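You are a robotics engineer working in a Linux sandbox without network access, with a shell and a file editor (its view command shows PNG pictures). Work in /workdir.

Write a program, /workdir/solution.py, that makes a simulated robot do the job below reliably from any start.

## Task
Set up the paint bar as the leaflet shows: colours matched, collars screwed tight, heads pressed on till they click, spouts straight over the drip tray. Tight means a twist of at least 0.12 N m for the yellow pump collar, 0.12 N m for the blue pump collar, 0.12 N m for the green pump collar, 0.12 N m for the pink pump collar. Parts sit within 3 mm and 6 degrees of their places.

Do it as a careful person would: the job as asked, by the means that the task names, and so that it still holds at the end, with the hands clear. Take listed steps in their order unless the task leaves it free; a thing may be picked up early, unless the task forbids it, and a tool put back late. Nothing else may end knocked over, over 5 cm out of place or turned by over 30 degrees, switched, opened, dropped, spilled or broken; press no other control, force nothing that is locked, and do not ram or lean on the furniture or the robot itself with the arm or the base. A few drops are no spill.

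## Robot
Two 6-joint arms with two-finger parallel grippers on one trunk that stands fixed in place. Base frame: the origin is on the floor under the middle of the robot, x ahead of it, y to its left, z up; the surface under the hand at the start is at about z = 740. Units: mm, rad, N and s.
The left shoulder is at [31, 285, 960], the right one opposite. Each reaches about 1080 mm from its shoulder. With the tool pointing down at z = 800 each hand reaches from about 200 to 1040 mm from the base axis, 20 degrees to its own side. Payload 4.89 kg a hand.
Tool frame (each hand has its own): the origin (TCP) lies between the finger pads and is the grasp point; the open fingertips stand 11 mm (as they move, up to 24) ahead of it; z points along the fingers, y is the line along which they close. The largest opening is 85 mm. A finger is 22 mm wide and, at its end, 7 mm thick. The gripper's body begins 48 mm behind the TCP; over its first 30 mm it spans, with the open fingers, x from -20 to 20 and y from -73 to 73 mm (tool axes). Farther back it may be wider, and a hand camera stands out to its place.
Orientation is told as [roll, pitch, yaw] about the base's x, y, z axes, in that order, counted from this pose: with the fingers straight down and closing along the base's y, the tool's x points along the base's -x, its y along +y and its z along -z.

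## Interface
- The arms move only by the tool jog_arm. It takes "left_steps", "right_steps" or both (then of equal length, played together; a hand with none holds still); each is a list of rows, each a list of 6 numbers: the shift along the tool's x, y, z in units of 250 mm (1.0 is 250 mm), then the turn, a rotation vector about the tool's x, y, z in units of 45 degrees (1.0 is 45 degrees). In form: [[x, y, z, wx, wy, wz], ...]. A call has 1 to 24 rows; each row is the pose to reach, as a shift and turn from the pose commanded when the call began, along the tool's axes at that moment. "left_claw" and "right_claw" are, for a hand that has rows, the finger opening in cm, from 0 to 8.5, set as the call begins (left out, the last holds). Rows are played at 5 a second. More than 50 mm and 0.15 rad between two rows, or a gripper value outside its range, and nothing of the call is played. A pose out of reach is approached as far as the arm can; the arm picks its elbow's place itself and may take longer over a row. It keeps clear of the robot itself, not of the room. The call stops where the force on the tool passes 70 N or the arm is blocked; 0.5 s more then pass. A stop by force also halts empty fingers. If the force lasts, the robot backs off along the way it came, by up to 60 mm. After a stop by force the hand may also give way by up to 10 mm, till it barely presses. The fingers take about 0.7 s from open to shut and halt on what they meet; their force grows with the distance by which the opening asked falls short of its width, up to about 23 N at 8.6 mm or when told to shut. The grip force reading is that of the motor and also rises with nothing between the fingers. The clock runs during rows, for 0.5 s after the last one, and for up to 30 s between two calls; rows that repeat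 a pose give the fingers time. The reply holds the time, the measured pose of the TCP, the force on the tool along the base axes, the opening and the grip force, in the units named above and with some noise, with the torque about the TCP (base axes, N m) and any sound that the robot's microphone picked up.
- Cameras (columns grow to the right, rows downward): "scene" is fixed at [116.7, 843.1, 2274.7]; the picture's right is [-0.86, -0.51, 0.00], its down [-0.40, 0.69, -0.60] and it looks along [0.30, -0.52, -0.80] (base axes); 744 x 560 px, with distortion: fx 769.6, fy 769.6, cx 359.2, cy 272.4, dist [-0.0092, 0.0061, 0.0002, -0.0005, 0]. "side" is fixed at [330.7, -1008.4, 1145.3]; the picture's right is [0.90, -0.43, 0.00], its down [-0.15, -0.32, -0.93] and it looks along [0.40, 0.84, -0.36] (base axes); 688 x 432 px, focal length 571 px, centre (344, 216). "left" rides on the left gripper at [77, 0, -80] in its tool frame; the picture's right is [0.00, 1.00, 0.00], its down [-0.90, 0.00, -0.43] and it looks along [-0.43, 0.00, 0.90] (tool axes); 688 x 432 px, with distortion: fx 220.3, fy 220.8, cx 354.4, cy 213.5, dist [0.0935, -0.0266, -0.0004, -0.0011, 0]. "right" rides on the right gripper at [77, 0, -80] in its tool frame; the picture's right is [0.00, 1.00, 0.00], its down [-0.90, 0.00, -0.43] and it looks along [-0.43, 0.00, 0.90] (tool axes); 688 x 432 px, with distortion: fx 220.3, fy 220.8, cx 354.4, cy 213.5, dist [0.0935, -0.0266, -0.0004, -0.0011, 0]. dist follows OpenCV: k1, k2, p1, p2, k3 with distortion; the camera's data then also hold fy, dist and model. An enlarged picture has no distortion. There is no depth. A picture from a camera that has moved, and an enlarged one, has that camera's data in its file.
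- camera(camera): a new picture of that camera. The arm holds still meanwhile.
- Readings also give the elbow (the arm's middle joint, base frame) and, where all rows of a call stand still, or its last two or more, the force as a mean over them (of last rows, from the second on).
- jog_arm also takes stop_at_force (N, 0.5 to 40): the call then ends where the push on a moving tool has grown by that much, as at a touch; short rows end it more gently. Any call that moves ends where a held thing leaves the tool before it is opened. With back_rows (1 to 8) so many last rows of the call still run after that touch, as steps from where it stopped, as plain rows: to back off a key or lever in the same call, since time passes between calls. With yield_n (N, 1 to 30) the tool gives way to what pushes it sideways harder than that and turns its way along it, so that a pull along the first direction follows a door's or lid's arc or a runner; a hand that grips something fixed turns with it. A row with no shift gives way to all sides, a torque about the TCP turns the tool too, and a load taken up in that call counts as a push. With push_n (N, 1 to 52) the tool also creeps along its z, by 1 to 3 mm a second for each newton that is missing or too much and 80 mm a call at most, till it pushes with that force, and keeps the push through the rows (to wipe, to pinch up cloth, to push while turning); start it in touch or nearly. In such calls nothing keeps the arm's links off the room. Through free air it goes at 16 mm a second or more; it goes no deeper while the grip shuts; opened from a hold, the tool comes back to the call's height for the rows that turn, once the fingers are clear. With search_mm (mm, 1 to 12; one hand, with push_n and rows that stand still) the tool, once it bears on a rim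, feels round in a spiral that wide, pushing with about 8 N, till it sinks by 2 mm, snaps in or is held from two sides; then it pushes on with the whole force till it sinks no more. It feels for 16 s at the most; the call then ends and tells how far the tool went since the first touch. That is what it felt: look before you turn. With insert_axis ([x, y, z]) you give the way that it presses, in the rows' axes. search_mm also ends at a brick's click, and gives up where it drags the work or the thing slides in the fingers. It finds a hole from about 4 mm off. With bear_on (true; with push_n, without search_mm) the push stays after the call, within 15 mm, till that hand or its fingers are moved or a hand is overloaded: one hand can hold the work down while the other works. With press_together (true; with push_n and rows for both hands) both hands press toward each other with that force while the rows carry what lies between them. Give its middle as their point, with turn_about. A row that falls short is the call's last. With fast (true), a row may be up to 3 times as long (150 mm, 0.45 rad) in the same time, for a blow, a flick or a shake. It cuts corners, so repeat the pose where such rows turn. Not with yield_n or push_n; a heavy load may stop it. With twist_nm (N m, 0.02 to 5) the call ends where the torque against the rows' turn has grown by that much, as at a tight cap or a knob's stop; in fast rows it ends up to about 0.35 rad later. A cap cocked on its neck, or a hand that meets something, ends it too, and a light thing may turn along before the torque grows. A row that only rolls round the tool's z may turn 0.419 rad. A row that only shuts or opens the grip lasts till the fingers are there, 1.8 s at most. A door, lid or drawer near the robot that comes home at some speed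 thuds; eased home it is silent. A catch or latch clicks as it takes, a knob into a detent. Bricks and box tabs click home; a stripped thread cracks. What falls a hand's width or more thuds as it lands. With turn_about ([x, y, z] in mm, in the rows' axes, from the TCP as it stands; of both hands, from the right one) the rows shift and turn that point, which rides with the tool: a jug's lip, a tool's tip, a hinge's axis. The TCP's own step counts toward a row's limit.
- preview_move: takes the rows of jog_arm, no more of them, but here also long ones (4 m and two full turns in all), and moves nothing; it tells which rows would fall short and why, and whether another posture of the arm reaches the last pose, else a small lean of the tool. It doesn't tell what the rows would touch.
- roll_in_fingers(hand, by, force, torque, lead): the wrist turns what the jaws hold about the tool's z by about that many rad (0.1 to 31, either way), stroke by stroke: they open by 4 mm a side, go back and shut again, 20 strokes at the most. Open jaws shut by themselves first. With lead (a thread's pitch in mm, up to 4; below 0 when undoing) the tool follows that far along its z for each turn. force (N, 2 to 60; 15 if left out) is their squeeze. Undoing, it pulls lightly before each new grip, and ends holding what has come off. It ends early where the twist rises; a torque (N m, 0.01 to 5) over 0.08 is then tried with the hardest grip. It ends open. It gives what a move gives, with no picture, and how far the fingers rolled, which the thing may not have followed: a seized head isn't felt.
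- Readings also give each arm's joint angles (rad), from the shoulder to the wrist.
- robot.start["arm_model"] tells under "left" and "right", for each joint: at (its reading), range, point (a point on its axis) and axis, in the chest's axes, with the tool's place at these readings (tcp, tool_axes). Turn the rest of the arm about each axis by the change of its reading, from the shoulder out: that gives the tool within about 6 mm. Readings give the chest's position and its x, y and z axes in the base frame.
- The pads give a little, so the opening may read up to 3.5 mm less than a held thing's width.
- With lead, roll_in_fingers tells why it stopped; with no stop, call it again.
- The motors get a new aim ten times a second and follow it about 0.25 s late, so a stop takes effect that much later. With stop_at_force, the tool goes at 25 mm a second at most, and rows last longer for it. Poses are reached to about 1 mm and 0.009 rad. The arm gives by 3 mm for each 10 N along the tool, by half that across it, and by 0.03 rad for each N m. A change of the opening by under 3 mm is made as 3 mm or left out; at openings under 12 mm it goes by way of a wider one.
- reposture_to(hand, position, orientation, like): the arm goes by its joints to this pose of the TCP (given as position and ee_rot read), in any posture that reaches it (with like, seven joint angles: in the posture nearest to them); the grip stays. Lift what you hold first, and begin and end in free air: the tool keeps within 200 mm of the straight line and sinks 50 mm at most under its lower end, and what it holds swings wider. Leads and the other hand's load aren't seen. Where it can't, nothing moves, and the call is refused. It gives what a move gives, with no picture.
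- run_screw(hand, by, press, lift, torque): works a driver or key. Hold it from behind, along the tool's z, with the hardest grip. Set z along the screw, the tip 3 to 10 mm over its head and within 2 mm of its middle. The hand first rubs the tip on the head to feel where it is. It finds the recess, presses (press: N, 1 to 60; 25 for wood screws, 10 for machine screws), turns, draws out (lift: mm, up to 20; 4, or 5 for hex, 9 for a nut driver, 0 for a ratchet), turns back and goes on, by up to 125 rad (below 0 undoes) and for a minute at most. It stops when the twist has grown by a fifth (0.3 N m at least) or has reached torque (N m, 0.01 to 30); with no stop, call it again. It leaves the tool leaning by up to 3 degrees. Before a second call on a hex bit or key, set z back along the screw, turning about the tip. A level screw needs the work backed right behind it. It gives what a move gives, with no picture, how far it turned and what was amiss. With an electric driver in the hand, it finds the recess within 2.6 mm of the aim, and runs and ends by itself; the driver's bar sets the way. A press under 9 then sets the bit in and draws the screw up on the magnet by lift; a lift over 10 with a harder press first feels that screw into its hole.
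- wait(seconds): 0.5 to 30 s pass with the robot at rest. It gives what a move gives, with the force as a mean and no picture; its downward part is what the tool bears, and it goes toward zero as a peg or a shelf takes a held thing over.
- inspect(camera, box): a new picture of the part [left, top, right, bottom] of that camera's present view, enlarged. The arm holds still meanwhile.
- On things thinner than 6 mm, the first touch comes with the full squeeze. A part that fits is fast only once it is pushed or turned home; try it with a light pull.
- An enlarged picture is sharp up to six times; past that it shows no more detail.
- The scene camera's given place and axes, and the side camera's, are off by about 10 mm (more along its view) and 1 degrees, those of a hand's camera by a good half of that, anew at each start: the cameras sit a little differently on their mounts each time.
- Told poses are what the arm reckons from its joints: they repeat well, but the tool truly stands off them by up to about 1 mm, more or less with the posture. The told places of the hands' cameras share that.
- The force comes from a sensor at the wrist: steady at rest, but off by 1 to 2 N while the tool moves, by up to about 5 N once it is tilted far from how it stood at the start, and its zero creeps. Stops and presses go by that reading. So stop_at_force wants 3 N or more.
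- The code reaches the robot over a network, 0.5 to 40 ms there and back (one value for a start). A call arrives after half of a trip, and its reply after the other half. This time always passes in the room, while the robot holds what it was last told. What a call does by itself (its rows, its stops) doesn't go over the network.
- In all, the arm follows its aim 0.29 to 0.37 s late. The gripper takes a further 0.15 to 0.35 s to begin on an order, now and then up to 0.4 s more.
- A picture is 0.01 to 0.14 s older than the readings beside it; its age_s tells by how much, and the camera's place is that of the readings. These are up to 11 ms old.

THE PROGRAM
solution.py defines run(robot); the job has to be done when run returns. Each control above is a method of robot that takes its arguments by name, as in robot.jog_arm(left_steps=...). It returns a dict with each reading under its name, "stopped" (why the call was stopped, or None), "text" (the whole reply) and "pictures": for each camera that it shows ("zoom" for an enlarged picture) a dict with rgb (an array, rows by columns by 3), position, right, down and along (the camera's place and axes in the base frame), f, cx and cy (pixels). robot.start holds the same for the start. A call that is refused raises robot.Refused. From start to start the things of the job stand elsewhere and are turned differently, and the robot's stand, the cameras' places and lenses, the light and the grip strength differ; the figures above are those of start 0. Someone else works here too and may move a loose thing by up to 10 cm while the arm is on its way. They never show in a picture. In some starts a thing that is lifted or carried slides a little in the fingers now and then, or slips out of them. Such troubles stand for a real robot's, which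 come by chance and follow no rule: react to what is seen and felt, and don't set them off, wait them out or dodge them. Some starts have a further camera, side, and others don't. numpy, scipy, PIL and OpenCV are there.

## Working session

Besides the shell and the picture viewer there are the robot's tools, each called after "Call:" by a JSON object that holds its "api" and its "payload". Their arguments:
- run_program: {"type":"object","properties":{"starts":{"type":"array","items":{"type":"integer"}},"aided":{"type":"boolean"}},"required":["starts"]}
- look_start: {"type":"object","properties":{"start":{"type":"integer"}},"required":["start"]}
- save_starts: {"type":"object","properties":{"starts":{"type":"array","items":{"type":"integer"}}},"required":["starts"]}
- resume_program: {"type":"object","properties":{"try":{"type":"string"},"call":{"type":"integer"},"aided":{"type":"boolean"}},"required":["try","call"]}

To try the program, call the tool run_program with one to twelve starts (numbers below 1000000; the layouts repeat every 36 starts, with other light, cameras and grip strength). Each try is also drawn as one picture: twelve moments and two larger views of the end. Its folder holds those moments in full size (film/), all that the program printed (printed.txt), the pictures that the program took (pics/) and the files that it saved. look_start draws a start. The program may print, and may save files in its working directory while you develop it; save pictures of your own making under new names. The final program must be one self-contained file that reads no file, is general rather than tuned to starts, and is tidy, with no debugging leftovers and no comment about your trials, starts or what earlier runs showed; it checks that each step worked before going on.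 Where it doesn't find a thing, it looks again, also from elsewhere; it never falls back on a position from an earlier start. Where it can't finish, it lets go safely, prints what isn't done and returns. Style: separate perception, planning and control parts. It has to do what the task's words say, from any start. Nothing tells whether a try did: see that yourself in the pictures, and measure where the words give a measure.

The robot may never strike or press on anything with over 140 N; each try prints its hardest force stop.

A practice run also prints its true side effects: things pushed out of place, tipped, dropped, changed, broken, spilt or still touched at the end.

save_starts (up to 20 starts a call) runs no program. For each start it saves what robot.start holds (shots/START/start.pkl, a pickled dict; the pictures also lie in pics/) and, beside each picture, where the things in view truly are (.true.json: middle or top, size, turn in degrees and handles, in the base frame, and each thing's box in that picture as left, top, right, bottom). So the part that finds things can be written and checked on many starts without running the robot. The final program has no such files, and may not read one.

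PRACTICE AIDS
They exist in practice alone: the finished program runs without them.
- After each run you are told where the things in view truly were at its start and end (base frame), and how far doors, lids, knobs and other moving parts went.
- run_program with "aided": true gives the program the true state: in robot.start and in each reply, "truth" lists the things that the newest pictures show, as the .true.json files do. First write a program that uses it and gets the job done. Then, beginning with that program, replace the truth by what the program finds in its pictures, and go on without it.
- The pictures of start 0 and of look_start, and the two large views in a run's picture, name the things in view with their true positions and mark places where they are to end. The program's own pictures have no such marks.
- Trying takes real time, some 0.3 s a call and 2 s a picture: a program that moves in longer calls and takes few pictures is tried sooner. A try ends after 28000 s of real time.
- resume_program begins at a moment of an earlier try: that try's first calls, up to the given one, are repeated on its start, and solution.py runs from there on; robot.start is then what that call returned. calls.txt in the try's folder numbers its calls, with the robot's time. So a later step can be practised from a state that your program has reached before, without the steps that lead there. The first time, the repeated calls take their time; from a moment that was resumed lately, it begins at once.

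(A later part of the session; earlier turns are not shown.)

```bash
cd /workdir && ls && ls runs | tail -30 && grep -c leant runs/027_*/trace.txt; wc -l src/*.py
```

```text
dev
pics
runs
shots
solution.py
src
start0
view
025_start114
025_start116
025_start119
025_start120
025_start122
025_start124
025_start128
025_start129
025_start130
026_start113
026_start131
026_start132
026_start133
026_start134
026_start135
026_start136
026_start137
026_start138
026_start139
026_start140
026_start141
027_start142
027_start143
027_start144
027_start145
027_start146
027_start147
027_start148
027_start150
027_start151
runs/027_start142/trace.txt:0
runs/027_start143/trace.txt:0
runs/027_start144/trace.txt:0
runs/027_start145/trace.txt:0
runs/027_start146/trace.txt:0
runs/027_start147/trace.txt:0
runs/027_start148/trace.txt:0
runs/027_start150/trace.txt:0
runs/027_start151/trace.txt:0
   259 src/10_models.py
   675 src/20_perception.py
   528 src/30_planning.py
   117 src/40_control.py
   630 src/50_job.py
  2209 total
```

```bash
cd /workdir && cat src/10_models.py src/20_perception.py
```

```text
"""Sets up the paint bar: bottles, pump collars, drip tray and pump heads, in the leaflet's order.

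Parts of this file: shapes, perception, planning, control, and the job that uses them.
Lengths are in mm. A pose is a 4 x 4 matrix, in the base frame unless something else is said.
"""
from collections import namedtuple
from functools import lru_cache, partial
from itertools import product

import cv2
import numpy as np
from numpy.linalg import inv, norm
from scipy.ndimage import gaussian_filter1d
from scipy.optimize import linear_sum_assignment
from scipy.spatial.transform import Rotation

TABLE = 740.0
COLOURS = ("yellow", "blue", "green", "pink")


class Trouble(Exception):
    """A step did not go as it should."""


# ======================================================================================
# Shapes: poses, convex pieces, and the things and the gripper built from them
# ======================================================================================

EYE = np.eye(4)
UP = np.array([0.0, 0.0, 1.0])
DOWNWARD = np.diag([-1.0, 1.0, -1.0, 1.0])


def frame(position=(0, 0, 0), rotvec=(0, 0, 0)):
    """Pose, or stack of poses, from position and rotation vector."""
    position, rotvec = np.broadcast_arrays(np.asarray(position, float), np.asarray(rotvec, float))
    pose = np.tile(EYE, position.shape[:-1] + (1, 1))
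    turned = Rotation.from_rotvec(rotvec.reshape(-1, 3).copy()).as_matrix()
    pose[..., :3, :3] = turned.reshape(position.shape + (3,))
    pose[..., :3, 3] = position
    return pose


def shift(x=0.0, y=0.0, z=0.0):
    return frame(np.stack(np.broadcast_arrays(x, y, z), -1))


def turn(axis, degrees):
    return frame(rotvec=np.radians(degrees)[..., None] * np.eye(3)["xyz".index(axis)])


def twist_of(pose):
    """Position and rotation vector of a pose, as six numbers."""
    return np.r_[pose[:3, 3], Rotation.from_matrix(pose[:3, :3]).as_rotvec()]


def carry(pose, points):
    return points @ pose[..., :3, :3].swapaxes(-1, -2) + pose[..., None, :3, 3]


def unit(vectors):
    return vectors / np.maximum(norm(vectors, axis=-1, keepdims=True), 1e-9)


def angle_between(first, second):
    return np.degrees(np.arccos(np.clip((unit(first) * unit(second)).sum(-1), -1, 1)))


def along(start, end):
    """Pose at start whose z axis points at end and whose x axis stays nearest to x."""
    direction = unit(np.subtract(end, start, dtype=float))
    axis = np.cross(UP, direction) if abs(direction[2]) < 0.9999 else np.array([1.0, 0, 0])
    return frame(start, unit(axis) * np.radians(angle_between(UP, direction)))


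def outline(half_x, half_y, radius, z, x=0.0, y=0.0):
    """Points round a level rectangle with rounded corners."""
    arc = np.linspace(0, np.pi / 2, 13 if radius else 1)
    quarters = [np.c_[x + sx * (half_x - radius) + radius * np.cos(arc + k * np.pi / 2),
                      y + sy * (half_y - radius) + radius * np.sin(arc + k * np.pi / 2),
                      np.full(len(arc), z)]
                for k, (sx, sy) in enumerate(((1, 1), (-1, 1), (-1, -1), (1, -1)))]
    return np.concatenate(quarters)


def lathe(*profile):
    return np.concatenate([outline(radius, radius, radius, z) for radius, z in profile])


def block(xs, ys, zs):
    return np.array(list(product(xs, ys, zs)), float)


FACETS = np.array([(np.cos(a), np.sin(a), 0) for a in np.arange(16) * np.pi / 8]
                  + [(0, 0, 1), (0, 0, -1)])


class Piece:
    """Convex solid: its corners, the planes that bound it and points spread over its skin."""

    def __init__(self, corners, look=None, place=EYE, spacing=5.0):
        reach = (corners @ FACETS.T).max(0)
        normals = FACETS @ place[:3, :3].T
        self.look = look
        self.corners = carry(place, corners)
        self.planes = np.c_[normals, -reach - normals @ place[:3, 3]]
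        low, high = corners.min(0), corners.max(0)
        grid = block(*[np.linspace(a, b, int(np.ceil((b - a) / spacing)) + 1)
                       for a, b in zip(low, high)])
        grid = grid[((grid == low) | (grid == high)).any(1)]
        axis = np.c_[np.tile((low + high)[:2] / 2, (len(grid), 1)), grid[:, 2]]
        excess = ((grid - axis) @ FACETS[:16].T / (reach[:16] - axis @ FACETS[:16].T)).max(1)
        self.skin = carry(place, axis + (grid - axis) / np.maximum(excess, 1)[:, None])


def bar(start, end, half_x, half_y, radius=0.0, look=None, spacing=5.0):
    length = norm(np.subtract(end, start))
    corners = np.r_[outline(half_x, half_y, radius, 0), outline(half_x, half_y, radius, length)]
    return Piece(corners, look, along(start, end), spacing)


class Shape:
    """Solid pieces, with the outlines and level rims that show in a picture; rims at z = 0 face down."""

    def __init__(self, solids, outlines=None, rims=()):
        self.solids = solids
        self.outlines = solids if outlines is None else outlines
        self.rims = rims
        self.planes = np.array([piece.planes for piece in solids])
        self.skin = np.concatenate([piece.skin for piece in solids])
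        self.low, self.high = self.skin.min(0), self.skin.max(0)
        self.box = block(*zip(self.low, self.high))


POCKET_X, POCKET_YS, POCKET_FLOOR = 32.0, (-117.0, -39.0, 39.0, 117.0), 8.0
RECESS_X, RECESS_FLOOR = -36.1, 8.7
COLLAR_SEAT, THREAD_START, THREAD_LEAD = 95.0, 102.0, 3.0
HEAD_SEAT, HEAD_HEIGHT, STEM_TOP = 18.5, 20.5, 30.0

STAND = Shape(
    [Piece(block(xs, ys, zs), spacing=20) for xs, ys, zs in (
        ((-70, 70), (-165, 165), (0, POCKET_FLOOR)),
        ((-70, -60.2), (-165, 165), (0, 16)), ((-12, -2), (-165, 165), (0, 16)),
        ((-70, -2), (-165, -143.3), (0, 16)), ((-70, -2), (143.3, 165), (0, 16)),
        ((-2, 8.4), (-165, 165), (0, 36)), ((55.6, 70), (-165, 165), (0, 36)),
        *(((-2, 70), (max(y - 15.4, -165), min(y + 15.4, 165)), (0, 36)) for y in range(-156, 157, 78)))],
    outlines=[Piece(block((-2, 70), (-165, 165), (0, 36)), "wood"),
              Piece(block((-70, -2), (-165, 165), (0, 16)), "wood")],
    rims=[outline(23.6, 23.6, 0, 36, POCKET_X, y) for y in POCKET_YS]
    + [outline(24.1, 143.3, 0, 16, RECESS_X)])
LABELS = [[block((59, 70), (y - 18, y + 18), (36,)), block((-2,), (y - 18, y + 18), (18, 34)),
           block((-70,), (y - 18, y + 18), (1, 15))] for y in POCKET_YS]
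HOLDER = Shape(
    [Piece(block((-36, 36), (-125, 125), (0, 8)), "dark", spacing=12),
     Piece(block((-24, 24), (-125, 125), (72, 80)), "dark", spacing=12),
     Piece(block((-24, 24), (-122, -113.5), (8, 72)), "dark", spacing=12),
     Piece(block((-24, 24), (113.5, 122), (8, 72)), "dark", spacing=12)])
LEAFLET_FACE = bar((-95, 0, 1), (29, 0, 264), 2, 210, look="white", spacing=30)
LEAFLET = Shape([LEAFLET_FACE, Piece(block((-20, 97), (-190, 190), (0, 150)), spacing=60)],
                [LEAFLET_FACE])
BOTTLE = Shape(
    [Piece(np.concatenate([outline(19 + 4 * np.cos(a), 19 + 4 * np.cos(a), 4 * np.cos(a), z)
                           for a in (0, 0.5, 1.0, 1.5)
                           for z in (4 - 4 * np.sin(a), 80 + 4 * np.sin(a))]), "paint", spacing=8),
     Piece(lathe((12, 84), (12, 97.5), (10.9, 99)))],
    rims=[lathe((7.8, 99))])
PUMP = Shape(
    [Piece(lathe((16.5, -10), (16.5, 8.8), (15.3, 10)), "paint"),
     Piece(lathe((2, -80), (2.8, -79.2), (2.8, -18)), spacing=4),
     Piece(lathe((4.5, 10), (4.5, 29), (3.5, STEM_TOP))),
     Piece(lathe((3.3, -18), (6.5, -15), (6.5, -10)))],
    rims=[lathe((15.4, 10)), lathe((4.5, 10))])
HEAD = Shape(
    [Piece(lathe((12, 0), (12.7, 16), (12.7, 18), (11.5, HEAD_HEIGHT)), "paint"),
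     bar((11, 0, 15), (56, 0, 14), 3.4, 3.4, 3.4, "paint"),
     bar((56, 0, 4.6), (54, 0, 15), 3.1, 3.1, 3.1, "paint")],
    rims=[lathe((11.5, HEAD_HEIGHT)), lathe((12, 0)), lathe((4.7, 0))])
TRAY = Shape(
    [Piece(block(xs, ys, zs), spacing=10) for xs, ys, zs in (
        ((-23, -21), (-140, 140), (0, 20)), ((21, 23), (-140, 140), (0, 20)),
        ((-21, 21), (-142, -140), (0, 20)), ((-21, 21), (140, 142), (0, 20)),
        ((-21, 21), (-140, 140), (0, 2)))],
    outlines=[], rims=[outline(22, 141.4, 4, 20)])
# The wall behind the leaflet and what stands on the neighbouring tables, seen from the stand.
ROOM = Shape([Piece(block(xs, ys, (0, top)), spacing=2000) for xs, ys, top in (
    ((420, 600), (-900, 900), 1500), ((-200, 420), (740, 900), 280), ((-200, 420), (-900, -760), 280))], [])
SHAPES = {"stand": STAND, "holder": HOLDER, "leaflet": LEAFLET, "bottle": BOTTLE,
          "pump": PUMP, "head": HEAD, "tray": TRAY, "room": ROOM}


def tip_ahead(gap):
    """How far the fingertips stand ahead of the TCP at this opening."""
    return np.sqrt(57.15 ** 2 - (gap / 2 - 5) ** 2) - 32.5


@lru_cache(maxsize=None)
def gripper(gap):
    """The gripper in its tool frame; its outlines are the pieces that its own camera sees."""
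    half, tip, seen = gap / 2, tip_ahead(gap), []
    for s in (1, -1):
        knuckle = (0, s * (54 + gap * 0.11), -80 - gap * 0.1)
        seen += [Piece(block((-11, 11), (s * half, s * (half + 7)), (tip - 37.5, tip))),
                 Piece(block((-9, 9), (s * (half + 7), s * (half + 14)), (tip - 44, tip - 6)), spacing=7),
                 bar((0, s * (half + 4), tip - 47), (0, s * (half + 31), tip - 50), 13.5, 8, spacing=10),
                 bar((0, s * (half + 24), tip - 48), knuckle, 13.5, 8, spacing=12),
                 bar((0, s * (half + 7), tip - 42), (0, s * 13, -75), 19.5, 6, spacing=13)]
    seen.append(Piece(block((-18, 18), (-30, 30), (-85, -60)), spacing=30))
    unseen = [Piece(block((-20, 20), (-24, 24), (-80, -48)), spacing=14),
              Piece(lathe((39, -80), (39, -150)), spacing=16),
              Piece(block((60, 100), (-16, 16), (-112, -72)), spacing=11),
              Piece(block((38, 60), (-8, 8), (-122, -95)), spacing=16),
              Piece(block((-52, -28), (-16, 16), (-118, -80)), spacing=13)]
    return Shape(seen + unseen, seen)


class Body:
    """A thing of the room, with the pose at which it was last seen or put."""

    def __init__(self, kind, colour=None, pose=None):
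        self.kind, self.colour, self.shape = kind, colour, SHAPES[kind]
        self.name = f"{colour} {kind}" if colour else kind
        self.pose = pose
        self.tried_grasps = []

    @property
    def pose(self):
        return self._pose

    @pose.setter
    def pose(self, pose):
        self._pose = pose
        if pose is not None:
            box = carry(pose, self.shape.box).astype(np.float32)
            self.low, self.high = box.min(0), box.max(0)
            self.planes = (self.shape.planes @ inv(pose)).astype(np.float32)

    def look_of(self, piece):
        """The look of one of its pieces, or of its rims if none is given."""
        if piece is None:
            return "shiny" if self.kind == "tray" else None
        return self.colour if piece.look == "paint" else piece.look

    def at(self, pose):
        return Body(self.kind, self.colour, pose)


def distances(points, bodies, cap):
    """For each set in a stack of point sets, the least distance to the bodies, up to cap."""
    flat = np.ascontiguousarray(points.reshape(-1, 3).T, np.float32)
    least = np.full(flat.shape[1], cap, np.float32)
    low, high = flat.min(1) - cap, flat.max(1) + cap
    for body in bodies:
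        if (body.low > high).any() or (body.high < low).any():
            continue
        near = np.flatnonzero(((flat > body.low[:, None] - cap) & (flat < body.high[:, None] + cap)).all(0))
        if len(near):
            gaps = body.planes[..., :3] @ flat[:, near] + body.planes[..., 3:]
            least[near] = np.minimum(least[near], gaps.max(1).min(0))
    return least.reshape(len(points), -1).min(1)


# ======================================================================================
# Perception: pictures, a coarse search by colour, and a fine fit of outlines to edges
# ======================================================================================

LOOKS = (None, "shiny", "table", "white", "wood", "dark") + COLOURS
HUES = {"yellow": (39, 64, 0.56), "blue": (200, 245, 0.33), "green": (80, 160, 0.27),
        "pink": (-45, 11, 0.2), "wood": (20, 48, 0.24)}
TOLD_MOUNT = frame((77, 0, -80)) @ turn("y", -25.49) @ turn("z", 90)


class Camera:
    """What has been learnt about one hand's camera: its colour cast and its true mounting."""

    def __init__(self, picture):
        self.lens = {key: picture.get(key) for key in ("f", "fy", "cx", "cy", "dist")}
        self.size = picture["rgb"].shape[1::-1]
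        self.correction = EYE
        pixels = picture["rgb"].reshape(-1, 3)[::7].astype(float)
        top = pixels.max(1)
        grey = np.median(pixels[(np.ptp(pixels, axis=1) < 0.3 * top) & (top > 60) & (top < 200)], 0)
        self.gains = (grey.mean() / grey).astype(np.float32)

    def box_round(self, tool, points):
        """The part of the picture, in its proportions, in which these points show."""
        local = carry(inv(tool @ TOLD_MOUNT @ self.correction), points)
        flat = np.clip(local[:, :2] / np.maximum(local[:, 2:], 20), -1.6, 1.6)
        k1, k2 = (0, 0) if self.lens["dist"] is None else self.lens["dist"][:2]
        square = np.minimum((flat ** 2).sum(1, keepdims=True), 2.5)
        pixels = flat * (1 + k1 * square + k2 * square ** 2) * self.lens["f"]
        pixels = np.clip(pixels + (self.lens["cx"], self.lens["cy"]), 0, self.size)
        size = np.array(self.size) * np.clip((np.ptp(pixels, axis=0) / self.size).max(), 0.2, 1)
        corner = np.clip((pixels.min(0) + pixels.max(0) - size) / 2, 0, self.size - size)
        return [int(v) for v in np.r_[corner, corner + size]]


class View:
    """One picture of a hand's camera, without distortion, with its pixels sorted by look."""

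    def __init__(self, camera, picture, tool, gap):
        self.camera, self.tool, self.fingers = camera, tool, gripper(round(gap))
        self.f = picture["f"]
        self.matrix = np.array([[self.f, 0, picture["cx"]], [0, self.f, picture["cy"]], [0, 0, 1]])
        rgb = picture["rgb"]
        if picture.get("dist") is not None:
            lens = self.matrix.copy()
            lens[1, 1] = picture["fy"]
            rgb = cv2.undistort(rgb, lens, np.array(picture["dist"]), None, self.matrix)
        left, _, right = np.linalg.svd(np.c_[picture["right"], picture["down"], picture["along"]])
        self.told = frame(picture["position"])
        self.told[:3, :3] = left @ right
        self.rgb = rgb
        self.zoom = self.f / camera.lens["f"]
        self.open = (cv2.erode(rgb.max(2), np.ones((5, 5))) > 0) & ~self.covered(
            [carry(tool, piece.corners) for piece in self.fingers.outlines], 2)
        self.looks = self.sort_pixels()

    @property
    def pose(self):
        return self.told @ self.camera.correction

    def project(self, points):
        """Pixels and depths of points."""
        local = carry(inv(self.pose), points)
        return local @ self.matrix[:2].T / np.maximum(local[..., 2:], 1), local[..., 2]

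    def covered(self, clouds, margin):
< truncated lines 328-648 >
...ide in (0.985, -0.985)]
          + [resting(-UP, HEAD_HEIGHT)],
          "bottle": list(resting((1, 0, 0), 23) @ SYMMETRIES["bottle"])}
# How each thing may lie on the table: first the usual ways, then those after a fall.
STANCES = {
    "stand": [spun([EYE], -80, 80, 3)],
    "holder": [spun([EYE], 0, 180, 3)],
    "leaflet": [spun([EYE], -45, 45, 3)],
    "tray": [spun([EYE], 0, 360, 1.5), spun([shift(z=z) for z in (8, 16)], 0, 360, 1.5)],
    "bottle": [spun([EYE], 0, 90, 6),
               np.r_[spun([shift(z=z) for z in (8, 16, 36)], 0, 90, 6),
                     spun([shift(z=z) @ turn("y", lean) for z in (23, 35, 47, 59)
                           for lean in (60, 75, 90, 105)], 0, 360, 8)]],
    "pump": [spun([shift(z=z) @ turn("y", 88) for z in (16.5, 24.5)], 0, 360, 4),
             spun([shift(z=z) @ turn("y", lean) for z in range(16, 112, 4) for lean in range(0, 150, 8)
                   if -30 * np.cos(np.radians(lean)) < z > 80 * np.cos(np.radians(lean))], 0, 360, 8)],
    "head": [spun([EYE], 0, 360, 6),
             spun([shift(z=z) @ stance for z in (0, 8, 16, 36) for stance in [EYE] + FALLEN["head"]], 0, 360, 8)],
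}
WORK_AREA = (shift(780, 0, TABLE), (440, 700))
STAND_AREA = (shift(760, 0, TABLE), (320, 320))
SURE = {"stand": 0.45, "holder": 0.4, "leaflet": 0.3, "tray": 0.55, "bottle": 0.5, "pump": 0.45, "head": 0.5}


def misfit(body, others):
    """How far body hangs in the air, or how deep it lies in the table or in another thing."""
    skin = carry(body.pose, body.shape.skin)
    solid = [other for other in others if other.colour is None or other.colour != body.colour]
    touching = min(distances(skin[None], others, 20)[0], skin[:, 2].min() - TABLE)
    return max(touching, -distances(skin[None], solid, 20)[0], TABLE - skin[:, 2].min())


def propped(body, pose, degrees):
    """This pose of a head or a pump, with its thin end raised."""
    hinge = unit(np.cross(pose[:3, :3] @ body.shape.box.mean(0), UP))
    return frame(pose[:3, 3], hinge * np.radians(degrees)) @ frame(-pose[:3, 3]) @ pose


def spread_of(body):
    """How freely a body at its present pose may have shifted and turned."""
    if body.kind == "pump":
        return LYING if body.pose[2, 3] < TABLE + 19 else UNSETTLED
    return RESTING if body.pose[2, 3] < TABLE + 3 and body.pose[2, 2] > 0.998 else UNSETTLED


# A head has much the same outline when it is turned over.
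TURNED_OVER = shift(z=HEAD_HEIGHT) @ turn("x", 180)


def find(body, views, known, hints, origin, half_size):
    """Looks for body at the hinted poses and round origin; gives the best score and pose."""
    known = [other for other in known if other.name != body.name]
    radii = (14, 8, 5, 3) if body.kind == "leaflet" else COARSE

    def rated(start, handicap):
        trial = body.at(start)
        score, trial.pose = refine([trial], start, spread_of(trial), views, known, radii)
        return score - handicap - 0.03 * max(misfit(trial, known) - 2, 0), trial.pose

    tries = [(0.0, None)] + [rated(hint, 0) for hint in hints]
    for unusual, stances in enumerate(STANCES[body.kind]):
        if not unusual or best_of(tries)[0] < (0.82 if hints else SURE[body.kind] + 0.2):
            tries += [rated(pose, 0.05 * unusual) for pose in search(body, views, known, origin, half_size, stances)]
    pose = best_of(tries)[1]
    if pose is not None and body.kind == "head":
        tries.append(rated(pose @ TURNED_OVER, 0.05))
    if pose is not None and body.kind in ("head", "pump") and misfit(body.at(pose), known) > 2:
        tries += [rated(propped(body, pose, degrees), 0.05) for degrees in (12, 24, 36)]
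    return best_of(tries)


CALIBRATED = 0.7


def calibrate(camera, stand, views):
    """Learns the camera's mounting from its views of the stand; gives the agreement.

    The row of pockets also suits a stand that is shifted along it, so several starts are tried."""
    own, tries = [view for view in views if view.camera is camera], []
    for offset in sorted(product((0, -16, 16), (0, -22, 22, -44, 44)), key=norm):
        camera.correction, trial = EYE, stand.at(stand.pose @ shift(*offset))
        fit([trial], RESTING, own, [], (16, 12, 9, 6, 4, 3, 2, 1.5, 1.2), camera=camera)
        tries.append((agreement([trial], own, []), trial.pose, camera.correction))
        if tries[-1][0] > CALIBRATED:
            break
    score, stand.pose, camera.correction = best_of(tries)
    return score


def settled(body, pose):
    """The pose in which a fallen body rests on the table, if there is one near this pose."""
    for stance in FALLEN.get(body.kind, ()):
        spin = pose[:2, :3] @ stance[:2, :3].T
        rest = frame(rotvec=UP * np.arctan2(spin[1, 0] - spin[0, 1], spin.trace())) @ stance
        rest = shift(*carry(pose - rest, body.shape.box).mean(0)[:2], TABLE) @ rest
        if mismatch(body, pose, rest) < 5.5:
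            return rest
    return pose


def levelled(pose):
    """The same pose of a round thing, rolled about its axis till its y axis is level."""
    axis = pose[:3, 2]
    if abs(axis[2]) > 0.99:
        return pose
    across, level = unit(np.cross(UP, axis)), pose.copy()
    level[:3, :3] = np.c_[np.cross(across, axis), across, axis]
    return level


class Scene:
    """Everything that is known about the things on the table."""

    def __init__(self):
        self.stand, self.tray, self.room = Body("stand"), Body("tray"), Body("room")
        self.leaflet, self.holder = Body("leaflet"), Body("holder")
        self.bottles, self.pumps, self.heads = (
            {colour: Body(kind, colour) for colour in COLOURS} for kind in ("bottle", "pump", "head"))
        self.parts = [*self.bottles.values(), *self.pumps.values(), *self.heads.values(), self.tray]
        self.pockets = {}
        self.seated = []

    @property
    def known(self):
        bodies = [self.stand, self.room, self.leaflet, self.holder] + self.parts
        return [body for body in bodies if body.pose is not None]

    def others(self, body):
        return [other for other in self.known if other is not body]

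    def put(self, body, pose):
        """Notes a new pose; what is seated in the stand goes with it."""
        if body is self.stand and body.pose is not None:
            for part in self.seated:
                part.pose = pose @ inv(body.pose) @ part.pose
        pose = levelled(pose) if body.kind == "pump" else settled(body, pose)
        if body.kind in SYMMETRIES and body.pose is not None:
            pose = most_alike(pose @ SYMMETRIES[body.kind], body.pose)
        body.pose = pose

    def read_labels(self, views):
        """Gives each colour the pocket whose label shows it."""
        votes = np.zeros((len(LABELS), len(COLOURS)))
        for view, (k, patches) in product(views, enumerate(LABELS)):
            shown = view.looks[view.covered([carry(self.stand.pose, patches[0])], 0)]
            votes[k] += [(shown == LOOKS.index(colour)).sum() / (len(shown) + 10) for colour in COLOURS]
        self.pockets = {COLOURS[c]: k for k, c in zip(*linear_sum_assignment(-votes))}

    def group(self, body):
        """A body, with what moves when it does."""
        return [body] + (self.seated if body is self.stand else [])

    def locate(self, body, views, within=None, least=0.0):
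        """Searches for body, everywhere or within a distance of where it was; tells if it is found."""
        area = (shift(*body.pose[:2, 3], TABLE), (within, within)) if within else WORK_AREA
        hints = [] if body.pose is None else [body.pose]
        if hints and body in self.parts and self.base_of(body) in [self.stand] + self.seated:
            heights = {"pump": (0, 7, 13), "head": (0, 7.5), "tray": (0, 4)}.get(body.kind, (0,))
            turns = range(0, 360, 30) if body.kind == "head" else (0,)
            hints += [self.nearest_place(body) @ shift(z=height) @ turn("z", angle)
                      for height, angle in product(heights, turns)]
        if hints and body is self.tray:
            hints += list(body.pose @ shift(y=np.array([-16, -8, 8, 16])))
        scenery = [other for other in self.known if other not in self.group(body)[1:]]
        score, pose = find(body, views, scenery, hints, *area)
        if score < max(SURE[body.kind], least):
            return False
        self.put(body, pose)
        return True

    def confirm(self, body, view, spread=None):
        """Refines the pose of body from one view; gives the agreement, or 0 if it is not about there."""
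        group, on_stem = self.group(body), body.kind == "head" and spread is not None
        if body is self.stand or spread is UNMOVED:
            score, pose = refine(group, body.pose, UNMOVED, [view], self.known, NEAR)
            if score < 0.7 and body is self.stand:
                moved, shifted = refine(group, body.pose, RESTING, [view], self.known, FINE)
                score, pose = (moved, shifted) if moved > max(score + 0.15, 0.55) else (score, pose)
        elif spread is PUT_LEVEL:
            # The tray's bright wall can pass for a raised rim, so its very place is tried as well.
            score, pose = best_of([refine(group, self.nearest_place(body), IN_RECESS, [view], self.known, FINE[1:]),
                                   refine(group, body.pose, spread, [view], self.known, FINE)])
        else:
            starts = body.pose @ SWIVELS if on_stem else [body.pose]
            score, pose = best_of(refine(group, start, spread or spread_of(body), [view], self.known, FINE)
                                  for start in starts)
        if score < SURE[body.kind] + (0.03 if on_stem else -0.05):
            return 0.0
        self.put(body, pose)
        return score

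    def note_turned_over(self, head, view):
        """Notes and tells whether a close view shows the head the other way up than it was thought to lie."""
        (score, _), (better, pose) = (refine([head], start, spread_of(head.at(start)), [view], self.known, FINE)
                                      for start in (head.pose, head.pose @ TURNED_OVER))
        if better > score + 0.04:
            self.put(head, pose)
        return better > score + 0.04

    def keeps_its_line(self, tray, view):
        """Whether a close view, in which the ends hardly show, has the tray's long sides where they were."""
        score, pose = refine([tray], tray.pose, spread_of(tray), [view], self.known, FINE)
        moved = twist_of(inv(tray.pose) @ pose)
        return score > 0.45 and abs(moved[0]) < 6 and abs(moved[5]) < 0.05

    def follow(self, body, view):
        """Checks in one view whether body has stayed or been moved nearby; tells if it is seen."""
        score = self.confirm(body, view)
        if body is self.tray:
            return self.locate(body, [view], 140, score + 0.04) or score > 0
        return score > 0.7 or self.locate(body, [view], 140, score + 0.1) or score > 0

    def follow_moves(self, view, besides):
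        """Finds other loose things again that this view should show and does not; tells if any has moved."""
        moved = False
        for body in [self.stand, self.holder] + self.parts:
            if body.pose is None or body in self.seated or body is besides:
                continue
            group, before = self.group(body), body.pose
            shown = sum((line.depths < 400).sum() for _, _, line in traces(group, [view], self.known, False))
            if shown > 40 and agreement(group, [view], self.known) < 0.3 and not self.confirm(body, view):
                self.locate(body, [view], 140, SURE[body.kind] + 0.15)
            moved |= mismatch(body, before, body.pose) > 6
        return moved

    def in_hand(self, body, view, held):
        """The pose of a held body in the tool frame, given the one that it had."""
        def refined(slip, spread, radii):
            return refine([body], view.tool @ slip @ held, spread, [view], self.known, radii, view.tool)

        score, pose = refined(EYE, GRIPPED, FINE[1:])
        if score < 0.8:
            pads = held[:3, 3] * (1, 0, 1) if body.kind in ("pump", "head") else UP * 12
            slips = [frame(pads + (x, 0, z)) @ turn("y", angle) @ frame(-pads) for x, z, angle in
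                     product((0, -10, 10), range(0, 41 if body.kind == "bottle" else 11, 10), (0, -20, 20))]
            spread = SLIPPED
            if body.kind == "head":
                slips, spread = [slip @ held @ swivel @ inv(held) for slip in slips for swivel in SWIVELS[:5]], ROLLED
            better, slipped = best_of(refined(slip, spread, (8,) + FINE) for slip in slips)
            if better > max(score + 0.1, 0.55):
                score, pose = better, slipped
        return inv(view.tool) @ pose if score > 0.45 else held

    def base_of(self, part):
        """The body that this part is fitted to."""
        return {"pump": self.bottles, "head": self.pumps}.get(part.kind, {}).get(part.colour, self.stand)

    def places(self, part):
        """The poses, all alike, at which a part belongs."""
        base = self.base_of(part).pose
        if part.kind == "bottle":
            seat = base @ shift(POCKET_X, POCKET_YS[self.pockets[part.colour]], POCKET_FLOOR)
        elif part.kind == "tray":
            seat = base @ shift(RECESS_X, 0, RECESS_FLOOR)
        else:
            seat = frame(carry(base, UP * (COLLAR_SEAT if part.kind == "pump" else HEAD_SEAT))[0])
            seat[:3, :3] = (self.stand.pose @ turn("z", 180))[:3, :3]
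        return seat @ SYMMETRIES.get(part.kind, EYE[None])

    def nearest_place(self, part):
        return most_alike(self.places(part), part.pose)

    def misplacement(self, part):
        """How far a part is beside its place and above it, in mm, and how it leans and is turned, in degrees."""
        error = twist_of(inv(self.nearest_place(part)) @ part.pose)
        lean = angle_between(part.pose[:3, 2], UP)
        return norm(error[:2]), error[2], lean, 0.0 if part.kind == "pump" else np.degrees(abs(error[5]))

    def note_seating(self, part):
        """Notes and tells whether a part stands at its place, so that it need not be carried again."""
        base = self.base_of(part)
        limits = {"pump": (6, 17, 25, 180), "head": (4, 10.5, 15, 180)}.get(part.kind, (2.4, 2.6, 4, 4))
        seated = (base is self.stand or base in self.seated) and (np.abs(self.misplacement(part)) <= limits).all()
        self.seated = [other for other in self.seated if other is not part] + [part] * bool(seated)
        if seated and part.kind in ("bottle", "tray"):
            part.pose = self.nearest_place(part)
        return seated

    def when_finished(self):
        """The bodies as they will stand once the job is done."""
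        future = Scene()
        future.pockets = self.pockets
        for name in ("stand", "room", "leaflet", "holder"):
            getattr(future, name).pose = getattr(self, name).pose
        for part in future.parts:
            part.pose = future.places(part)[0]
        return future.known
```

```bash
cd /workdir && sed -n 68,392p src/20_perception.py
```

```text
    def covered(self, clouds, margin):
        """Mask of the pixels within margin of the outlines of these convex point sets."""
        mask = np.zeros(self.rgb.shape[:2], np.uint8)
        for cloud in clouds:
            pixels, depths = self.project(cloud)
            if depths.max() > 10:
                hull = cv2.convexHull(np.clip(pixels, -20000, 20000).round().astype(np.int32))
                cv2.fillConvexPoly(mask, hull, 1)
        return cv2.dilate(mask, np.ones((2 * int(margin) + 1,) * 2, np.uint8)) > 0

    def sort_pixels(self):
        balanced = cv2.GaussianBlur(self.rgb.astype(np.float32), (0, 0), 0.6) * self.camera.gains / 255
        hue, saturation, value = cv2.split(cv2.cvtColor(balanced, cv2.COLOR_RGB2HSV))
        hue = np.where(hue > 290, hue - 360, hue)
        grey = (saturation < 0.2) & (value > 0.17)
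        level = np.median(value[grey & self.open]) if (grey & self.open).mean() > 0.05 else 0.5
        width = 2 * int(7 * self.zoom) + 1
        ground = cv2.morphologyEx(value, cv2.MORPH_OPEN, np.ones((width, width), np.uint8))
        brown = (hue > 5) & (hue < 38) & (saturation > 0.22) & (value > 0.07)
        masks = {"table": grey & self.open,
                 "white": self.open & (saturation < 0.22) & (value > 0.4) & (value > 0.8 * level)
                 & ((value > 1.3 * ground) | (value > min(1.45 * level, 0.8)))}
        for look in ("wood",) + COLOURS:
            low, high, least = HUES[look]
            masks[look] = (hue > low) & (hue < high) & (saturation > least) & (value > 0.12)
        masks["pink"] &= value > 0.62 * level
        masks["dark"] = brown & (value < 0.9 * level) & (hue < 29) & ~masks["pink"]
        looks = np.zeros(value.shape, np.uint8)
        for look, mask in masks.items():
            looks[mask] = LOOKS.index(look)
        return looks

    def evidence(self, look, known):
        """Per pixel: +1 where this look shows and no known thing explains it, less on bare table."""
        clouds = []
        for body in known:
            if body.kind == "stand" and look in COLOURS:
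                clouds += [carry(body.pose, patch) for patches in LABELS for patch in patches]
            elif (look == body.colour or body.kind == "leaflet" or look == "shiny" and body.kind != "stand"
                  or look == "white" and body.kind in ("bottle", "pump")
                  or look == "dark" and body.kind == "stand"):
                clouds += [carry(body.pose, piece.corners) for piece in body.shape.outlines]
        free = ~self.covered(clouds, 2 * self.zoom)
        bare = self.looks == LOOKS.index("table")
        if look == "shiny":
            shade = np.log(cv2.GaussianBlur(self.rgb.min(2).astype(np.float32), (0, 0), 0.7 * self.zoom) + 20)
            kernel = np.ones((2 * int(2.5 * self.zoom) + 1,) * 2, np.uint8)
            ridge = cv2.morphologyEx(shade, cv2.MORPH_TOPHAT, kernel) * (self.looks <= LOOKS.index("white"))
            ridge = cv2.dilate(ridge * self.open, np.ones((2 * int(self.zoom) + 1,) * 2, np.uint8))
            return ((np.clip(ridge / 0.12, 0, 1.3) - 0.3) * (free & self.open)).astype(np.float32)
        shows = (self.looks == LOOKS.index(look)) & free
        return shows - np.float32(0.5 if look == "white" else 1.5) * bare

    def warp(self, image, origin, step, counts, height):
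        """The image as it falls on a grid in the level plane of origin at this height."""
        local = inv(self.pose) @ origin
        mapping = self.matrix @ np.c_[local[:3, :2] * step, local[:3, 3] + local[:3, 2] * height]
        flat = cv2.warpPerspective(image, mapping, counts, flags=cv2.INTER_LINEAR | cv2.WARP_INVERSE_MAP)
        depth = mapping[2, 0] * np.arange(counts[0]) + mapping[2, 1] * np.arange(counts[1])[:, None]
        return flat * (depth > 20 - mapping[2, 2])


def ring(radius, z, count=8):
    angles = np.arange(count) * 2 * np.pi / count
    return np.c_[radius * np.cos(angles), radius * np.sin(angles), np.full(count, z)]


def fence(half_x, half_y, z, count):
    ys, xs = np.linspace(-half_y, half_y, count), np.linspace(-half_x, half_x, 5)[1:-1]
    return np.r_[block((half_x, -half_x), ys, (z,)), block(xs, (half_y, -half_y), (z,))]


# Points of each thing, in groups of (look, weight, points). The very first point is its anchor;
# a group of negative weight lies just outside the thing.
MARKS = {
    "stand": [("wood", 1, np.r_[[(-6, 0, 12)], fence(66, 161, 4, 7), block((2, 66), (-161, 0, 161), (32,))]),
              ("wood", -0.4, fence(86, 181, 4, 7))],
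    "holder": [("dark", 1, np.r_[[(0, 0, 76)], fence(20, 121, 76, 7), fence(32, 121, 4, 7)]),
               ("dark", -0.4, fence(44, 141, 76, 7))],
    "leaflet": [("white", 1, np.r_[[(-88, 0, 16)], block((-88,), np.linspace(-202, 202, 12), (16,)),
                                   block((-59,), (-202, 202), (80,)), block((-29,), (-202, 202), (144,))]),
                ("white", -0.4, np.r_[block((-112,), np.linspace(-200, 200, 7), (0,)),
                                      block((-88,), (-226, 226), (16,)), block((-59,), (-226, 226), (80,))])],
    "bottle": [("paint", 1, np.r_[[(0, 0, 12)], block((-20, 20), (-20, 20), (4, 28, 56, 80)), ring(20, 4, 4)]),
               ("white", 0.15, ring(9, 96, 4))],
    "pump": [("paint", 1, np.r_[[(0, 0, 0)], ring(14, -7), ring(14, 7)]),
             ("white", 0.8, block((0,), (0,), (-76, -68, -60, -52, -44, -36, -28, 22, 27)))],
    "head": [("paint", 1, np.r_[[(0, 0, 12)], ring(9.5, 4, 6), ring(9.5, 16, 6),
                                block(np.linspace(20, 54, 7), (0,), (14,))])],
    "tray": [("shiny", 1, np.r_[[(22, 0, 20)], fence(22, 141, 20, 12)]), ("shiny", -0.3, fence(36, 154, 0, 12))],
}


def search(body, views, known, origin, half_size, stances, step=4.0, keep=3):
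    """The best few poses of body among the stances, slid about in the level plane of origin."""
    looks = [body.colour if look == "paint" else look for look, _, _ in MARKS[body.kind]]
    cells = [np.round(carry(stances, points) / step).astype(int) for _, _, points in MARKS[body.kind]]
    anchors, every = cells[0][:, 0], np.concatenate(cells, 1)
    pad = np.abs(every - anchors[:, None])[..., :2].max() + 1
    counts = tuple(int(v) for v in 2 * np.array(half_size) // step + 2 * pad)
    corner = origin @ shift(*(-step * (np.array(counts) // 2)))
    levels = np.unique(every[..., 2])
    volumes = {}
    for look in set(looks):
        images = [view.evidence(look, known) for view in views]
        volumes[look] = np.array([sum(view.warp(image, corner, step, counts, level * step)
                                      for view, image in zip(views, images)) for level in levels])
    offsets = [(np.searchsorted(levels, group[..., 2]) * counts[1] + group[..., 1] - anchors[:, 1:2])
               * counts[0] + group[..., 0] - anchors[:, :1] for group in cells]
    found = []
    for level in np.unique(anchors[:, 2]):
        inner = volumes[looks[0]][np.searchsorted(levels, level), pad:-pad, pad:-pad]
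        best = np.argsort(-inner, axis=None)[:4000]
        rows, columns = np.array(np.unravel_index(best[inner.flat[best] > 0.3], inner.shape)) + pad
        seeds, chosen = rows * counts[0] + columns, np.flatnonzero(anchors[:, 2] == level)
        for batch in np.array_split(chosen, 1 + len(chosen) * len(seeds) // 20000) if len(seeds) else ():
            scores = sum(weight * volumes[look].ravel()[seeds[:, None] + offset[batch, None]].mean(-1)
                         for look, (_, weight, _), offset in zip(looks, MARKS[body.kind], offsets))
            for k, score, i in zip(batch, scores.max(1), scores.argmax(1)):
                found.append((score, (np.array([columns[i], rows[i]]) - anchors[k, :2]) * step, k))
    poses = []
    for score, slide, k in sorted(found, key=lambda entry: -entry[0])[:400]:
        pose = corner @ shift(*slide) @ stances[k]
        if score > 0 and all(mismatch(body, pose, other) > 25 for other in poses):
            poses.append(pose)
            if len(poses) == keep:
                break
    return poses


SYMMETRIES = {"bottle": turn("z", np.arange(0, 360, 90)), "pump": turn("z", np.arange(0, 360, 15)),
              "tray": turn("z", [0, 180]), "holder": turn("z", [0, 180])}


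def mismatch(body, first, second):
    """The largest distance between the same corners of body at two poses."""
    twins = carry(second @ SYMMETRIES.get(body.kind, EYE[None]), body.shape.box)
    return norm(twins - carry(first, body.shape.box), axis=-1).max(-1).min()


def most_alike(poses, pose):
    """The one of these poses that is turned least from pose."""
    return poses[np.argmax((poses[:, :3, :3] * pose[:3, :3]).sum((1, 2)))]


def hidden(eye, points, planes, margin):
    """Which points have one of these convex solids, grown by margin, between them and the eye."""
    near = planes[..., :3] @ eye + planes[..., 3] - margin
    far = np.tensordot(points, planes[..., :3], (1, 2)) + planes[..., 3] - margin
    crossing = near / np.where(near == far, 1e-9, near - far)
    enter = np.where(far <= near, crossing, 0).max(-1)
    leave = np.where(far > near, crossing, 1).min(-1)
    return (np.maximum(enter, 0) < np.minimum(leave, 1)).any(-1)


Trace = namedtuple("Trace", "points pixels normals depths looks")


def trace(view, body, others, with_rims):
    """Points of the body's outline that this view should show, with their outward normals."""
    shape, eye = body.shape, carry(inv(body.pose), view.pose[:3, 3])[0]
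    parts = [(piece.corners, piece) for piece in shape.outlines]
    parts += [(rim, None) for rim in shape.rims
              if not parts or with_rims and (eye[2] > rim[0, 2] + 20 if rim[0, 2] else eye[2] < -20)]
    points, tangents, looks = [], [], []
    for corners, piece in parts:
        local = carry(inv(along(eye, corners.mean(0))), corners)
        flat = (local[:, :2] / np.maximum(local[:, 2:], 5)).astype(np.float32)
        loop = corners[cv2.convexHull(flat, returnPoints=False)[:, 0]]
        sides = np.roll(loop, -1, 0) - loop
        ends = np.cumsum(norm(sides, axis=1))
        pitch = max(3 * norm(corners.mean(0) - eye) / view.f, ends[-1] / 160)
        stations = np.arange(pitch / 2, ends[-1], pitch)
        k = np.searchsorted(ends, stations)
        spots = loop[k] + sides[k] - unit(sides[k]) * (ends[k] - stations)[:, None]
        own = [other.planes for other in shape.outlines if other is not piece]
        seen = ~hidden(eye, spots, np.array(own), -0.3 if piece is None else 0.3) if own else k >= 0
        points.append(spots[seen])
        tangents.append(unit(sides[k])[seen])
        looks += [LOOKS.index(body.look_of(piece))] * seen.sum()
    points, tangents, looks = np.concatenate(points), np.concatenate(tangents), np.array(looks, int)
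    world = carry(body.pose, points)
    pixels, depths = view.project(world)
    ahead = unit(view.project(carry(body.pose, points + 0.1 * tangents))[0] - pixels)
    seen = (depths > 20) & ((pixels > 5) & (pixels < np.array(view.rgb.shape[1::-1]) - 6)).all(1)
    shades = [(view.tool, view.fingers.planes[:len(view.fingers.outlines)], view.fingers)]
    for pose, planes, solid in shades + [(other.pose, other.shape.planes, other.shape) for other in others]:
        local, source = carry(inv(pose), world[seen]), carry(inv(pose), view.pose[:3, 3])[0]
        near = ~((np.maximum(local, source) < solid.low - 2) | (np.minimum(local, source) > solid.high + 2)).any(1)
        if near.any():
            seen[np.flatnonzero(seen)[near]] = ~hidden(source, local[near], planes, 1.0)
    normals = np.c_[ahead[:, 1], -ahead[:, 0]]
    return Trace(points[seen], pixels[seen], normals[seen], depths[seen], looks[seen])


def find_edges(view, line, radius):
    """How far out along each normal the picture has an edge, in pixels, and what that edge is worth.

    An edge at which the expected look ends is worth 1, any other less, and no edge nothing."""
    reach = np.maximum(radius * view.f / line.depths, 1.5)
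    steps = np.arange(-np.ceil(reach.max()) - 4, np.ceil(reach.max()) + 4.1, 0.5)
    spots = (line.pixels[:, None] + line.normals[:, None] * steps[:, None]).astype(np.float32)
    sideways = (line.normals[:, None, ::-1] * (1, -1)).astype(np.float32)
    profile = sum(cv2.remap(view.rgb, spots + k * sideways, None, cv2.INTER_LINEAR, None,
                            cv2.BORDER_REPLICATE).astype(np.float32) for k in (-1, 0, 1)) / 3
    slope = 2 * norm(gaussian_filter1d(profile, 1.6, axis=1, order=1), axis=2)
    shiny = line.looks == LOOKS.index("shiny")
    width = max(1.6, 1.4 * view.f / line.depths.mean())
    slope[shiny] = -2 * width ** 2 * gaussian_filter1d(profile[shiny].mean(2), width, axis=1, order=2)
    alike = cv2.remap(view.looks, spots, None, cv2.INTER_NEAREST) == line.looks[:, None]
    inside = np.any([np.roll(alike, k, 1) for k in (2, 4, 6)], 0)
    outside = np.any([np.roll(~alike, -k, 1) for k in (2, 4, 6)], 0)
    worth = np.where((inside & outside) | (shiny | (line.looks == 0))[:, None], 1, 0.5 * (radius <= 3))
    worth *= (slope >= np.roll(slope, 1, 1)) & (slope > np.roll(slope, -1, 1)) & (slope > 2.5)
    worth *= np.abs(steps) <= reach[:, None]
    k = np.argmax(worth * np.sqrt(np.abs(slope)) * np.exp(-0.5 * (steps / reach[:, None]) ** 2), 1)
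    rows = np.arange(len(k))
    before, peak, after = slope[rows, k - 1], slope[rows, k], slope[rows, k + 1]
    bend = np.minimum(before - 2 * peak + after, -1e-6)
    return steps[k] + np.clip(0.25 * (before - after) / bend, -0.5, 0.5), worth[rows, k]


def traces(bodies, views, scenery, with_rims):
    """Yields view, body and trace for each of the bodies that shows in each of the views."""
    names = [body.name for body in bodies]
    present = bodies + [other for other in scenery if other.name not in names]
    for view, body in product(views, bodies):
        line = trace(view, body, [other for other in present if other is not body], with_rims)
        if len(line.points):
            yield view, body, line


# Spreads: how far a thing may be from where it is thought to be, as three shifts and three turns.
RESTING = (8, 8, 0.3, 0.002, 0.002, 0.15)
LYING = (5, 5, 1, 0.1, 0.1, 0.1)
UNSETTLED = (6, 6, 3, 0.15, 0.15, 0.15)
UNMOVED = (0.6, 0.6, 0.3, 0.002, 0.002, 0.004)
JUST_PUT = (2, 2, 3, 0.04, 0.04, 0.1)
PUT_LEVEL = (2, 2, 3, 0.01, 0.01, 0.02)
IN_RECESS = (1.5, 1.5, 0.3, 0.002, 0.002, 0.005)
SWIVELLED = (0.8, 0.8, 0.8, 0.01, 0.01, 0.2)
GRIPPED = (1.5, 0.6, 1.5, 0.01, 0.02, 0.01)
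SLIPPED = (4, 0.8, 4, 0.015, 0.15, 0.015)
MOUNTING = (4, 4, 7, 0.012, 0.012, 0.012)
ROLLED = (4, 0.8, 4, 0.08, 0.15, 0.08)
EDGE_SCATTER = 0.8
# A spout is hard to see against a bottle of its own colour, so it is tried in several directions.
SWIVELS = turn("z", [0, -6, 6, -12, 12, -19, 19])
# Search radii of the rounds of a fit.
COARSE, NEAR, FINE = (5, 3, 2, 1.2), (2, 1.2, 0.7), (5, 3, 1.6, 0.9, 0.6)


def fit(bodies, spread, views, scenery, radii=COARSE, axes=EYE, camera=None):
    """Moves the bodies as one, and the camera's mounting if one is given, till outlines lie on edges."""
    prior = bodies[0].pose
    stiffness = np.zeros((12, 12))
    stiffness[:6, :6] = np.kron(np.eye(2), axes[:3, :3].T) / np.array(spread)[:, None]
    stiffness[6:, 6:] = np.diag(1 / np.array(MOUNTING))
    for radius in radii:
        matches = []
        for view, body, line in traces(bodies, views, scenery, radius <= 3):
            offsets, worth = find_edges(view, line, radius)
            trust = worth * min(1, np.sqrt(60 / max(worth.sum(), 1)))
            trust = trust / np.maximum(EDGE_SCATTER * view.f / line.depths, 1)
            matches.append((view, body, line, line.pixels + line.normals * offsets[:, None], trust))
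        for _ in range(4):
            centre = bodies[0].pose[:3, 3]
            strayed = np.r_[centre - prior[:3, 3], twist_of(bodies[0].pose @ inv(prior))[3:],
                            twist_of(camera.correction if camera else EYE)]
            rows, errors = [stiffness], [stiffness @ strayed]
            for view, body, line, targets, trust in matches:
                world, eye = carry(body.pose, line.points), view.pose
                pixels, depths = view.project(world)
                error = ((pixels - targets) * line.normals).sum(1)
                slope = np.c_[line.normals * view.f, -((pixels - view.matrix[:2, 2]) * line.normals).sum(1)]
                slope /= depths[:, None]
                pull = slope @ eye[:3, :3].T
                mounting = -np.c_[slope, np.cross(carry(inv(eye), world), slope)] * (view.camera is camera)
                weight = trust / np.hypot(1, error / np.maximum(0.3 * radius * view.f / depths, 0.5))
                rows.append(np.c_[pull, np.cross(world - centre, pull), mounting] * weight[:, None])
                errors.append(error * weight)
            rows, errors = np.concatenate(rows), np.concatenate(errors)
            move, rotvec, *remount = -np.linalg.solve(rows.T @ rows, rows.T @ errors).reshape(4, 3)
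            for body in bodies:
                body.pose = frame(centre + move, rotvec) @ frame(-centre) @ body.pose
            if camera:
                camera.correction = camera.correction @ frame(*remount)


def agreement(bodies, views, scenery):
    """The share of the bodies' outlines, as far as they should show, that lies on edges."""
    hits, length = 0.0, 0.0
    for view, _, line in traces(bodies, views, scenery, True):
        offsets, worth = find_edges(view, line, 2.5)
        hits += worth[np.abs(offsets) < np.maximum(0.9 * view.f / line.depths, 1.0)].sum()
        length += len(offsets)
    return hits / (length + 10)


def refine(bodies, start, spread, views, scenery, radii, axes=EYE):
    """Fits copies of the bodies, beginning with the first at start; gives the agreement and its pose."""
    trial = [body.at(start @ inv(bodies[0].pose) @ body.pose) for body in bodies]
    fit(trial, spread, views, scenery, radii, axes)
    return agreement(trial, views, scenery), trial[0].pose


def best_of(entries):
    """The entry with the highest first item."""
    return max(entries, key=lambda entry: entry[0])


def spun(poses, start, stop, step):
    """Each of these poses at a range of turns about the vertical."""
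    return (turn("z", np.arange(start, stop, step))[:, None] @ np.array(poses)).reshape(-1, 4, 4)


def resting(up, height):
    """The pose in which this direction of a thing points up and its origin is this high."""
    return shift(z=height) @ inv(along((0, 0, 0), up))


FALLEN = {"head": [resting((-0.157, side, -0.05), 12.3) for side in (0.985, -0.985)]
          + [resting(-UP, HEAD_HEIGHT)],
          "bottle": list(resting((1, 0, 0), 23) @ SYMMETRIES["bottle"])}
# How each thing may lie on the table: first the usual ways, then those after a fall.
```

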